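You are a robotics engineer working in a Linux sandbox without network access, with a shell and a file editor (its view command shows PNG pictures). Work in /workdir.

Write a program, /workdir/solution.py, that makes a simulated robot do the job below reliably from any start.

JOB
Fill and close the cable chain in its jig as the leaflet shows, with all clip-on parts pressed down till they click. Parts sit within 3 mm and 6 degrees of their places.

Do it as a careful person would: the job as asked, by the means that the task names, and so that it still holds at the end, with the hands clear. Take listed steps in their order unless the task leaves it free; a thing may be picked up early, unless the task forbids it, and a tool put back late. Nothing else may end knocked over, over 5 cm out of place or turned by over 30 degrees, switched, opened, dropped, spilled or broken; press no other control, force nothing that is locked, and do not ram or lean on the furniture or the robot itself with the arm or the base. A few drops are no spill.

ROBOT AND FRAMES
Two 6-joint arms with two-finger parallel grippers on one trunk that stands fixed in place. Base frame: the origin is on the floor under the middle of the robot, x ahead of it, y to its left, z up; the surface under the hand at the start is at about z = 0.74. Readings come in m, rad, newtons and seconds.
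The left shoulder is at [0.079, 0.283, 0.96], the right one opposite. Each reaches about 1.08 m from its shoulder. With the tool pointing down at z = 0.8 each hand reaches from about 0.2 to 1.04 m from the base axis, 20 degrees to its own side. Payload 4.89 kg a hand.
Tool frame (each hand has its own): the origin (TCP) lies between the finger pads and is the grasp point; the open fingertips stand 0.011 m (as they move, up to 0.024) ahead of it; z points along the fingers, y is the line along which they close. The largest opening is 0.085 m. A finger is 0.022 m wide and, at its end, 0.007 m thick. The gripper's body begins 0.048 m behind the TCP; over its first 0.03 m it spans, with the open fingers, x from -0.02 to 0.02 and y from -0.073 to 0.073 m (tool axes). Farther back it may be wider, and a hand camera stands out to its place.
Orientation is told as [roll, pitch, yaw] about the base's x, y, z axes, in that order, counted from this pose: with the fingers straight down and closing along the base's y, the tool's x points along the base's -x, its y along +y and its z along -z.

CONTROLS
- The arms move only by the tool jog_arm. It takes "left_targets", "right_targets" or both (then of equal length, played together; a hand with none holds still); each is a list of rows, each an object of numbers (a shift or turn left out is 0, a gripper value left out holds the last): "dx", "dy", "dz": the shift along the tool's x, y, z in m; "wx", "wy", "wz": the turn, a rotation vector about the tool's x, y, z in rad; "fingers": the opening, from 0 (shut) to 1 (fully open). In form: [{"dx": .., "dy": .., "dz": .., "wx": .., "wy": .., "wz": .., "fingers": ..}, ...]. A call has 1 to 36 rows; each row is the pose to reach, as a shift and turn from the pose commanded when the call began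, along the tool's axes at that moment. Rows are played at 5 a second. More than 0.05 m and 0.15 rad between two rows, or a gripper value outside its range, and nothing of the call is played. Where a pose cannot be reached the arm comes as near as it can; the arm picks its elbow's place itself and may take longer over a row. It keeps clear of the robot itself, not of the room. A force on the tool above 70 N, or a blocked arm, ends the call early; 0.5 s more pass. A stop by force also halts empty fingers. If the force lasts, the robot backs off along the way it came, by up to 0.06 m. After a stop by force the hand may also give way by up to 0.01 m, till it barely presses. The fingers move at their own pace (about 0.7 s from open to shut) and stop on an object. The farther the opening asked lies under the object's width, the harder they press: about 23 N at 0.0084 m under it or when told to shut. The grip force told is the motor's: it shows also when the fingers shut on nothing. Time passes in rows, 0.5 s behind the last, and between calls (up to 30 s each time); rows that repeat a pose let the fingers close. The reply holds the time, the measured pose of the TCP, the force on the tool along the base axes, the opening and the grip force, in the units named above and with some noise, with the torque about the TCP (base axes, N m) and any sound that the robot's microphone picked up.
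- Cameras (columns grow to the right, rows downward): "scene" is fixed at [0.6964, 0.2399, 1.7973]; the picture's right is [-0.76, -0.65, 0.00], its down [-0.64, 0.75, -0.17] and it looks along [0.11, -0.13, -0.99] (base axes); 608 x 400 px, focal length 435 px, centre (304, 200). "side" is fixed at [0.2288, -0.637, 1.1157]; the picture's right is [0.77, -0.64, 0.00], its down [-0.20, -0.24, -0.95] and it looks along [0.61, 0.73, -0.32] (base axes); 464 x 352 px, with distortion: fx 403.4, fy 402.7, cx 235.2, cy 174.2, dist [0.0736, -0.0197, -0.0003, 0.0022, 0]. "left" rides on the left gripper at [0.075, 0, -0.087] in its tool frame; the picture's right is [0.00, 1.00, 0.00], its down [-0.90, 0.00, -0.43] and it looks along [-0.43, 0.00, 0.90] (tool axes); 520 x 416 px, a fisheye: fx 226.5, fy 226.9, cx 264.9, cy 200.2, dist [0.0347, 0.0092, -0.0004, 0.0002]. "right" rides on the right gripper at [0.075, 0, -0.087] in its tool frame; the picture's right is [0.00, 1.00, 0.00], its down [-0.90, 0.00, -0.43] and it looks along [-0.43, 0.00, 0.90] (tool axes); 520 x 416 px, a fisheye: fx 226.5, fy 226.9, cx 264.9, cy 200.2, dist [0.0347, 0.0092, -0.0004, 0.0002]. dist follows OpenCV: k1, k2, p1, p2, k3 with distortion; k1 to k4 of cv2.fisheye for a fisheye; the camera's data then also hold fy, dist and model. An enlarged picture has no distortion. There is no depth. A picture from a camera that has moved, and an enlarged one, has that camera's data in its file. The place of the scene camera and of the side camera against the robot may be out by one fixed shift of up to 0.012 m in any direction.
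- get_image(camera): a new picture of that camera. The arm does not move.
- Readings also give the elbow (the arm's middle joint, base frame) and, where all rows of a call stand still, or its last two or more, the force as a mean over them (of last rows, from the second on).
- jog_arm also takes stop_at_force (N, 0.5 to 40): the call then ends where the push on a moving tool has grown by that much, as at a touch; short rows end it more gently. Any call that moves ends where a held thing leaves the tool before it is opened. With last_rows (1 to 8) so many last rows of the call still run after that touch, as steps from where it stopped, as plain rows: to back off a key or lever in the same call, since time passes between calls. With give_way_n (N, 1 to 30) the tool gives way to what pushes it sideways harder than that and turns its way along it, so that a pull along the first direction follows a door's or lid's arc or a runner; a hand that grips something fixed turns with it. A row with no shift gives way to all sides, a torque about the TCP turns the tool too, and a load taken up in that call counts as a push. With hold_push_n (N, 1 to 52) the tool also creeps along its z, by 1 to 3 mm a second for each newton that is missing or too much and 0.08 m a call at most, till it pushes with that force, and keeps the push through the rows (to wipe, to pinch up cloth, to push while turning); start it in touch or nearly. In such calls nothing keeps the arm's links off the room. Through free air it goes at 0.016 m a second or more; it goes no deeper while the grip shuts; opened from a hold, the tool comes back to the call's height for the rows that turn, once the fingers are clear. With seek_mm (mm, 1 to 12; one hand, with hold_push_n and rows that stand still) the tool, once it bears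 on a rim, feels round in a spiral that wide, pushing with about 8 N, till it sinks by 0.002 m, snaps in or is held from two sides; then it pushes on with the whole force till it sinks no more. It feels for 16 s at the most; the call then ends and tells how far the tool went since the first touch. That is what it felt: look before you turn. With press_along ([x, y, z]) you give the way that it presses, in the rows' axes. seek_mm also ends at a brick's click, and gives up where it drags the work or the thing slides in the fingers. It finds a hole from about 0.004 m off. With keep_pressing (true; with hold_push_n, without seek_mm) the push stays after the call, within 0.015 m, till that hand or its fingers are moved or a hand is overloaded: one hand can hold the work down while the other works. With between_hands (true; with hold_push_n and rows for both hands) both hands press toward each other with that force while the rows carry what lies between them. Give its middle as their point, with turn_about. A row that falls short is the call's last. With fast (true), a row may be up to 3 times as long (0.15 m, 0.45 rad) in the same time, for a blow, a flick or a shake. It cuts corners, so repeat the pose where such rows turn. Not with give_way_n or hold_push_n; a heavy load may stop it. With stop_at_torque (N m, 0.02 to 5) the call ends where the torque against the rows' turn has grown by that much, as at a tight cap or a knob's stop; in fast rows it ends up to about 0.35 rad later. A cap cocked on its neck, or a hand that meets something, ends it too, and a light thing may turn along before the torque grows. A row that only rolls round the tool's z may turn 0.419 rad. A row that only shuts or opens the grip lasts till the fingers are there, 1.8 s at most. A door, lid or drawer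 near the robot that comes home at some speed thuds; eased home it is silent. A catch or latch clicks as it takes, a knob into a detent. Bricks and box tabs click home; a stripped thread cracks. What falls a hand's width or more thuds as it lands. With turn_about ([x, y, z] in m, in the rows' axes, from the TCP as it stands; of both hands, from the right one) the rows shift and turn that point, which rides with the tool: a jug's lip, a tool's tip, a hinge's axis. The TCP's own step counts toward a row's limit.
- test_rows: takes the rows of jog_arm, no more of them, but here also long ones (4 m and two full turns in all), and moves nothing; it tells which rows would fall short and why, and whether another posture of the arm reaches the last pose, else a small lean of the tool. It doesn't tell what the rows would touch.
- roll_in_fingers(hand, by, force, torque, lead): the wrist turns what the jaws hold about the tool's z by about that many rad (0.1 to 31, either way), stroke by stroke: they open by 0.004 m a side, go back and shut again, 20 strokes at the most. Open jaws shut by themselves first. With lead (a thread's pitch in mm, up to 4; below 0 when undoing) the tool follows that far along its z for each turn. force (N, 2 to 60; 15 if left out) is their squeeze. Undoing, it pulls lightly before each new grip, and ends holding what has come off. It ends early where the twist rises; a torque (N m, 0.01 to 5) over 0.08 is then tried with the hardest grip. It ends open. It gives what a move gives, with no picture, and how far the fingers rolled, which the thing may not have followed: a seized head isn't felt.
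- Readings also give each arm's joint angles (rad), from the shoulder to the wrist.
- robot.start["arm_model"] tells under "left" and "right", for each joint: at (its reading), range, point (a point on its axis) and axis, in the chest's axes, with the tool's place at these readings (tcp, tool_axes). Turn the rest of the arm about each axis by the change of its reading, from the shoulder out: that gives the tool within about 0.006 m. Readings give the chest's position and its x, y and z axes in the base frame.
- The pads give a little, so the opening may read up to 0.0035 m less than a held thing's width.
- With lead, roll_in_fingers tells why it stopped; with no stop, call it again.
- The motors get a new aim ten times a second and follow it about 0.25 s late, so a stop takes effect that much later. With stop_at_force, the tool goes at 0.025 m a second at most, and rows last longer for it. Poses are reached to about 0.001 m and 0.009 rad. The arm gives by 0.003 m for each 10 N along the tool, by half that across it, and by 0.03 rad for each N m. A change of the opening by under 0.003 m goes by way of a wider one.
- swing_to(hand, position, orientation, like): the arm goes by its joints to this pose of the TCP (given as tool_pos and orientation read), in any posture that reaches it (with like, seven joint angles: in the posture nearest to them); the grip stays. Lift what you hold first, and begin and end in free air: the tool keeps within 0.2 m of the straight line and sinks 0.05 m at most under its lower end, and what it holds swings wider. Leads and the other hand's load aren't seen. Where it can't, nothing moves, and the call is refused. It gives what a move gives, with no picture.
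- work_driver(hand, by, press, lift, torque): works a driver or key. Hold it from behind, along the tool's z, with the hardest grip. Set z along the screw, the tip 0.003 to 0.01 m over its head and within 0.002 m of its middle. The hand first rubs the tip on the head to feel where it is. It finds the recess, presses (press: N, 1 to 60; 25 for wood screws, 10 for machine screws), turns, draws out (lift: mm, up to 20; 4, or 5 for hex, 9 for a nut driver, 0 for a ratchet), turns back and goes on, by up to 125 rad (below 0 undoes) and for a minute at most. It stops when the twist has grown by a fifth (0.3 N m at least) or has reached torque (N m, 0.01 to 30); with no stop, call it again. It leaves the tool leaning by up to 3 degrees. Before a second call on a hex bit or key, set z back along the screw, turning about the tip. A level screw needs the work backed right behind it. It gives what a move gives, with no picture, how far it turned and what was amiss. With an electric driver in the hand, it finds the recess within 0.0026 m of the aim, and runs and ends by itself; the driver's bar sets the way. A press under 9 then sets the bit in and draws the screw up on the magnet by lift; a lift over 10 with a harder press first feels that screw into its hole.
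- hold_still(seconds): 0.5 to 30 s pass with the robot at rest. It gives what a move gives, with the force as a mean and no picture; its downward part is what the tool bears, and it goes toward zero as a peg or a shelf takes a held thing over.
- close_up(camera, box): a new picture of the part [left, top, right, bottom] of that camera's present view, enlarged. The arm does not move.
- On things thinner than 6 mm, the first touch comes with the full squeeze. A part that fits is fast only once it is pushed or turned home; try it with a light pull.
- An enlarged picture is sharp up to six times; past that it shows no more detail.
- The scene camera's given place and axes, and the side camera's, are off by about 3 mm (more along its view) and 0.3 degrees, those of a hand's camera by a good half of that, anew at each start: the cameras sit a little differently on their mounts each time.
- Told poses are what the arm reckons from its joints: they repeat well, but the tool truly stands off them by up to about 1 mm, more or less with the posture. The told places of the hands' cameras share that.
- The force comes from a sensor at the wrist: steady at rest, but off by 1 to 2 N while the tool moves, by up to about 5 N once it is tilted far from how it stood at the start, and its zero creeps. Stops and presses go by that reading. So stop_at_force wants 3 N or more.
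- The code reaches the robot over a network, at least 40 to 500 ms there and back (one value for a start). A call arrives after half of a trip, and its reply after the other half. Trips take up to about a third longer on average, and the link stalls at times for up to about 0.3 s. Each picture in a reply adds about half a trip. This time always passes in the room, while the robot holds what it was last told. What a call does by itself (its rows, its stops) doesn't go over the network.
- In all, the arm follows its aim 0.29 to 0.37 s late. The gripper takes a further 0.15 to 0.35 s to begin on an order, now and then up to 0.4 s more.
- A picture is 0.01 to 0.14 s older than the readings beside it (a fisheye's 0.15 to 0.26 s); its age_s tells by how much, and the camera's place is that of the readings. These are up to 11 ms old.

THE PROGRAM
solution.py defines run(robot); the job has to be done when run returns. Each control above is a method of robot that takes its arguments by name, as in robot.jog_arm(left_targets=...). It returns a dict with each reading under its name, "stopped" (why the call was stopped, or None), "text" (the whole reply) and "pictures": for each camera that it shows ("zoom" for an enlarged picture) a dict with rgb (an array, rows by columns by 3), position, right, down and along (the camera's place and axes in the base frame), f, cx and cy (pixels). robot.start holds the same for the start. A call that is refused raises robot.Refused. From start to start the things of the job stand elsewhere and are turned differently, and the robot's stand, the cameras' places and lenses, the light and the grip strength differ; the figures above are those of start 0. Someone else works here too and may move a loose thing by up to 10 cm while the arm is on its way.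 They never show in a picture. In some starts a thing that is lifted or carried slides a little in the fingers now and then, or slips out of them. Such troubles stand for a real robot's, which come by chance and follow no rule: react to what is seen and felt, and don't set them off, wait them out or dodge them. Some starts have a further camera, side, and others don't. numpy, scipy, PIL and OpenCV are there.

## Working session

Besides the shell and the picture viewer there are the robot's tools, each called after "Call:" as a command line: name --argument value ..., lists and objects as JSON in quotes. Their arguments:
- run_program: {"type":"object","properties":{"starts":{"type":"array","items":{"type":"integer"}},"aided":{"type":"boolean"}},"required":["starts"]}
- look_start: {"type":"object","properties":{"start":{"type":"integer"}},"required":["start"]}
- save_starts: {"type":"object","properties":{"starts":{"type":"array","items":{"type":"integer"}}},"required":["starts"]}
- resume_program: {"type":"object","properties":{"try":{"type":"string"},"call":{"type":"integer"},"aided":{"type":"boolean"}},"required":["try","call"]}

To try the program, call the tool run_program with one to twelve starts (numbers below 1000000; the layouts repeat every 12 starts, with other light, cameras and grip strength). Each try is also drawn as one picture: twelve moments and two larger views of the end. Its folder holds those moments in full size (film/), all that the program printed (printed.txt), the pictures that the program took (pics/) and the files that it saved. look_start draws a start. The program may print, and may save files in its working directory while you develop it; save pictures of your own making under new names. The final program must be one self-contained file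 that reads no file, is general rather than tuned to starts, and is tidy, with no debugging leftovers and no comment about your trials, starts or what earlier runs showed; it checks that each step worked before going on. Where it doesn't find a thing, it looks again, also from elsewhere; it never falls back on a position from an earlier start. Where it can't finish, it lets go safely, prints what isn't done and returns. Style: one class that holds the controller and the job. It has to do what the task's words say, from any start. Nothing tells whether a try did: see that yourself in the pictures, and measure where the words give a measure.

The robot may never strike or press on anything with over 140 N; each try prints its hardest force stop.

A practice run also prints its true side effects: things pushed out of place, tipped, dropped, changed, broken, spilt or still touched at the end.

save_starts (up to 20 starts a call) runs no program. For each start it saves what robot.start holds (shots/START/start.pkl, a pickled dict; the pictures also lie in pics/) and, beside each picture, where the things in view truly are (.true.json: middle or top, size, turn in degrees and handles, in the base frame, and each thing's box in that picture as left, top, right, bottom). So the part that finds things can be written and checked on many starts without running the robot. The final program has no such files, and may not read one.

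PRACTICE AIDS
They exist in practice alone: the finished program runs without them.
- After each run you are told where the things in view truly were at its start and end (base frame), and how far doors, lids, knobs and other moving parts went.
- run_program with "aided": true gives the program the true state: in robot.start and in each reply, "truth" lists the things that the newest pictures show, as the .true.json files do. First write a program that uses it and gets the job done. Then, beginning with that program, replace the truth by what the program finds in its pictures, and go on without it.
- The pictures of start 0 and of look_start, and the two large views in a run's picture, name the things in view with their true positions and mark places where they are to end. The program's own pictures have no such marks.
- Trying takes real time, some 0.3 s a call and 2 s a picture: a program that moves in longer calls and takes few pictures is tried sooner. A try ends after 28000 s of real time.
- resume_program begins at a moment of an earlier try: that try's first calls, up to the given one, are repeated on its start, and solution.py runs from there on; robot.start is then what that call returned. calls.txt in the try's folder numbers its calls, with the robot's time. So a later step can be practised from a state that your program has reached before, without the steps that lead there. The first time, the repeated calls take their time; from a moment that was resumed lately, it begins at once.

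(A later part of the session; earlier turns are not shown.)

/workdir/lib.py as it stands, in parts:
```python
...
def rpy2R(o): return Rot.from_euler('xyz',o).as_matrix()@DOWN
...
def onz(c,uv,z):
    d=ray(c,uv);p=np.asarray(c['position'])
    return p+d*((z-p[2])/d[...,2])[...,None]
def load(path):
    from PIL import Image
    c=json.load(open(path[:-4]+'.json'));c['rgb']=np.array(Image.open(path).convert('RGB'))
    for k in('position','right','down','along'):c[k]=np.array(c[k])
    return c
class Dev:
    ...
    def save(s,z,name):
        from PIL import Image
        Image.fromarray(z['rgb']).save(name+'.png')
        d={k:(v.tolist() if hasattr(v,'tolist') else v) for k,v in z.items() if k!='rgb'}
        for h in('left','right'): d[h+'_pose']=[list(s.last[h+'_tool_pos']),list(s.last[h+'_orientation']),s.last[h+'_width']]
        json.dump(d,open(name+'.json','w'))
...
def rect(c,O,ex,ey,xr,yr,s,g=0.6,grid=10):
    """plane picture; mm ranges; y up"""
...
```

View /workdir/pics/a.png

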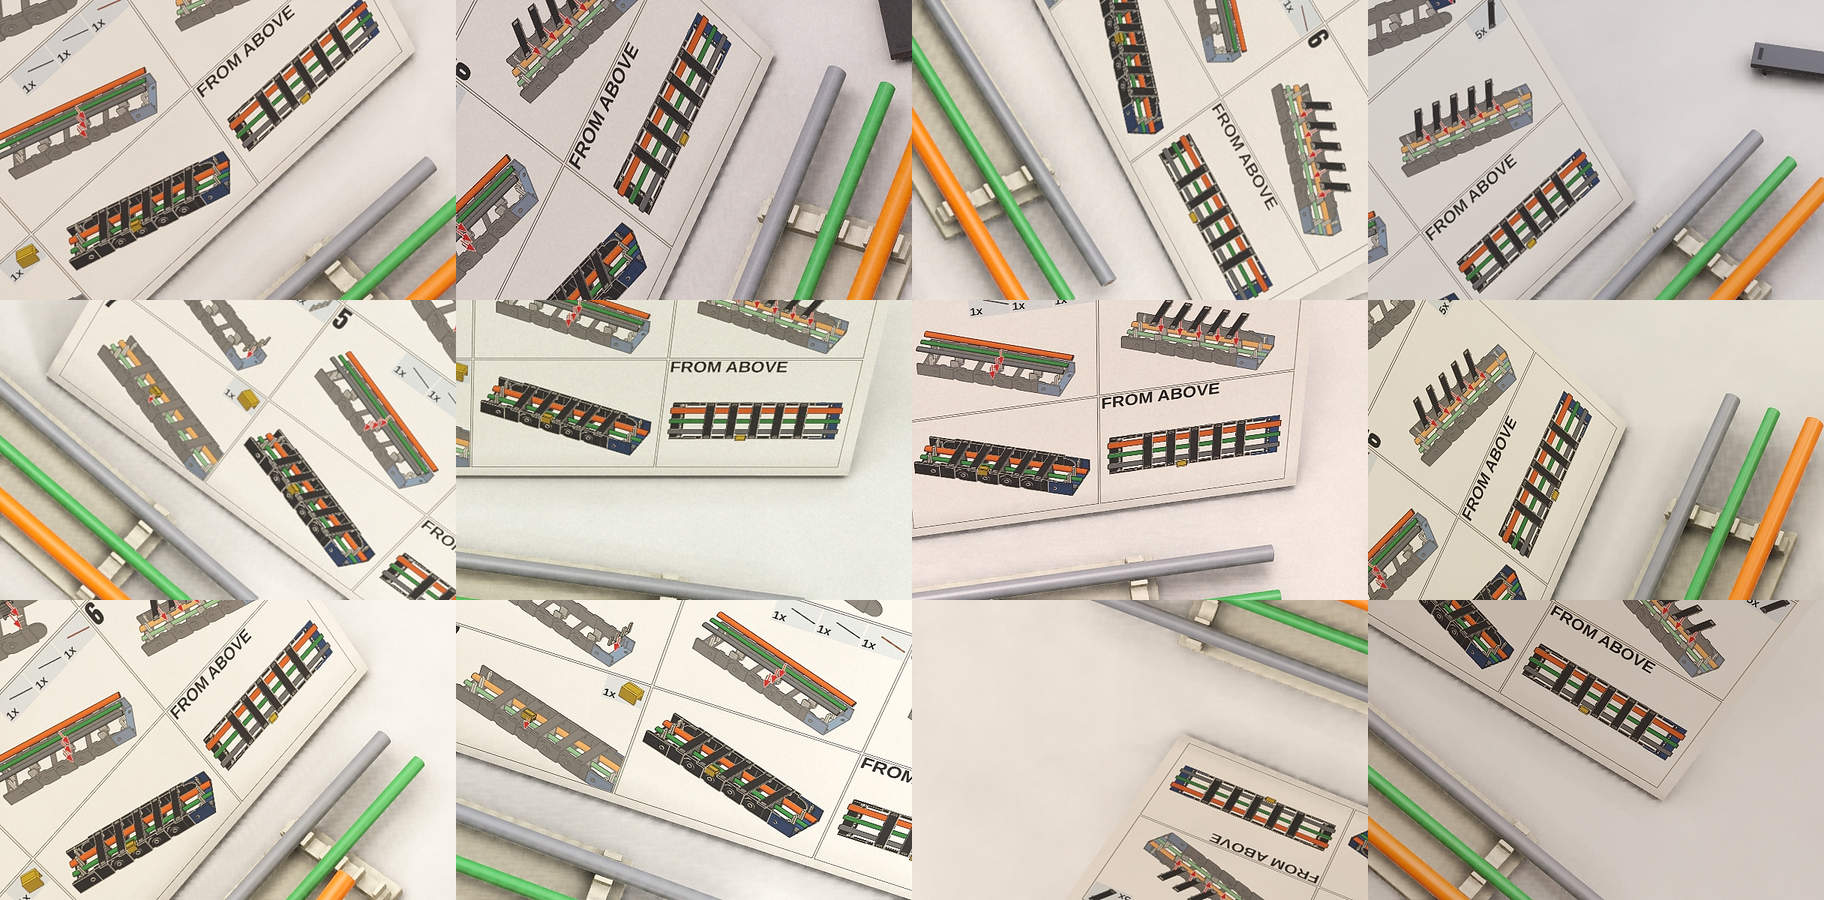

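```bash
cd /workdir; cat > t.py <<'EOF'
from lib import *
from PIL import Image
P=lambda n:load(f'runs/002_start0/pics/00{n}_zoom.png')
Z=np.array([0,0,1.])
def ax(d): a=np.radians(d);return np.array([np.cos(a),np.sin(a),0]),np.array([-np.sin(a),np.cos(a),0])
c=P(3)
k=np.array([onz(c,p,.748) for p in[(734-608,308),(823-608,388),(1089-608,86),(1003-608,14)]]);print(k.round(4))
off=np.array([.87,.1,.748])-k.mean(0);print(off)
def Q(n):
    c=P(n);c['position']=c['position']+off;return c
for n,pts in((4,[(196,18),(84,135),(345,391),(457,266)]),(5,[(292,60),(200,160),(449,367),(541,256)])):
    k=np.array([onz(Q(n),p,.748) for p in pts]);print(k.mean(0),np.linalg.norm(k-np.roll(k,1,0),axis=1),np.degrees(np.arctan2(*(k[1]-k[2])[1::-1])))
    if n==4:Ot=k.mean(0)
    else:Or=k.mean(0);ar=np.degrees(np.arctan2(*(k[1]-k[2])[1::-1]))
s=3
r1=[rect(Q(4),Ot,*ax(-1),(-160,160),(-75,75),s,1.3,20),rect(Q(5),Or,*ax(ar),(-140,140),(-75,75),s,1.3,20)]
r2=[rect(Q(3),np.array([1.016,.126,.752]),*ax(-96),(-130,130),(-60,60),s,1.3,20),rect(load('runs/003_start0/leafz2.png'),np.array([1.016,.126,.756]),*ax(-96),(40,130),(-60,60),s,1.3,20),rect(load('runs/005_start0/t4.png'),np.array([1.016,.126,.756]),*ax(-96),(40,130),(-60,60),s,1.3,20),rect(load('runs/004_start0/v0.png'),np.array([1.016,.126,.74])-ax(-96)[1]*.043,ax(-96)[0],Z,(-120,-50),(-20,40),2*s,1.3,10)]
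r3=[np.array(Image.open(f'runs/007_start{i}/fing_{h}.png').point(lambda v:255*(v/255)**.6))[90:420] for i,h in((0,'left'),(6,'right'),(11,'left'))]
rows=[np.hstack(r) for r in(r1,r2,r3)]
W=max(r.shape[1] for r in rows)
Image.fromarray(np.vstack([np.pad(r,((0,0),(0,W-r.shape[1]),(0,0))) for r in rows])).save('pics/a.png')
for i in range(12):
    st=pickle.load(open(f'shots/{i}/start.pkl','rb'))
    o=[]
    for h in('left','right'):
        c=st['pictures'][h];R=rpy2R(st[h+'_orientation'])
        o+=[(R.T@(c['position']-st[h+'_tool_pos'])*1000).round(1),(R.T@c['along']).round(3),c['cx'],c['cy']]
    print(*o)
EOF
python3 t.py
```

```text
[[ 0.9339  0.3062  0.748 ]
 [ 0.814   0.307   0.748 ]
 [ 0.8123 -0.1021  0.748 ]
 [ 0.9303 -0.1038  0.748 ]]
[-0.00263775 -0.00184387  0.        ]
[0.84338358 0.40967229 0.748     ] [0.28086953 0.12258214 0.28080504 0.12297628] -1.711995539035296
[ 0.7992306  -0.20023878  0.748     ] [0.25337708 0.11375424 0.25567117 0.11782016] -0.8749290844724459
[ 75.2  -0.3 -86.7] [-0.43   0.     0.903] 264.9 200.2 [ 75.4  -0.5 -86.9] [-0.43   0.     0.903] 264.9 200.2
[ 75.1  -0.1 -86.6] [-0.43  -0.002  0.903] 264.9 200.2 [ 74.7   0.3 -87.1] [-0.431 -0.001  0.902] 264.9 200.2
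[ 75.1   0.  -86.4] [-0.431  0.001  0.902] 264.9 200.2 [ 75.6   0.1 -86.8] [-0.431  0.001  0.902] 264.9 200.2
[ 74.7  -0.1 -86.7] [-0.429 -0.     0.904] 264.9 200.2 [ 75.7  -0.3 -87.1] [-0.429 -0.     0.903] 264.9 200.2
[ 74.9  -0.1 -86.8] [-0.431 -0.001  0.902] 264.9 200.2 [ 75.4  -0.3 -87. ] [-0.432 -0.001  0.902] 264.9 200.2
[ 74.7  -0.2 -86.4] [-0.43  -0.001  0.903] 264.9 200.2 [ 75.9   0.1 -87. ] [-0.43  -0.001  0.903] 264.9 200.2
[ 75.1   0.  -86.7] [-0.43   0.     0.903] 264.9 200.2 [ 74.4   0.  -87.1] [-0.43  -0.     0.903] 264.9 200.2
[ 74.9   0.2 -86.6] [-0.43   0.001  0.903] 264.9 200.2 [ 74.5  -0.2 -87.2] [-0.43   0.001  0.903] 264.9 200.2
[ 75.2  -0.3 -86.6] [-0.43   0.001  0.903] 264.9 200.2 [ 75.1   0.9 -87.1] [-0.43  -0.     0.903] 264.9 200.2
[ 75.3  -0.  -86.4] [-0.429  0.001  0.903] 264.9 200.2 [ 75.4  -0.3 -87.1] [-0.429  0.001  0.903] 264.9 200.2
[ 75.   -0.  -86.6] [-0.431 -0.     0.902] 264.9 200.2 [ 75.   -0.9 -87. ] [-0.432  0.     0.902] 264.9 200.2
[ 74.9   0.4 -86.3] [-0.431 -0.001  0.902] 264.9 200.2 [ 75.1  -0.7 -87. ] [-0.43  -0.002  0.903] 264.9 200.2
```

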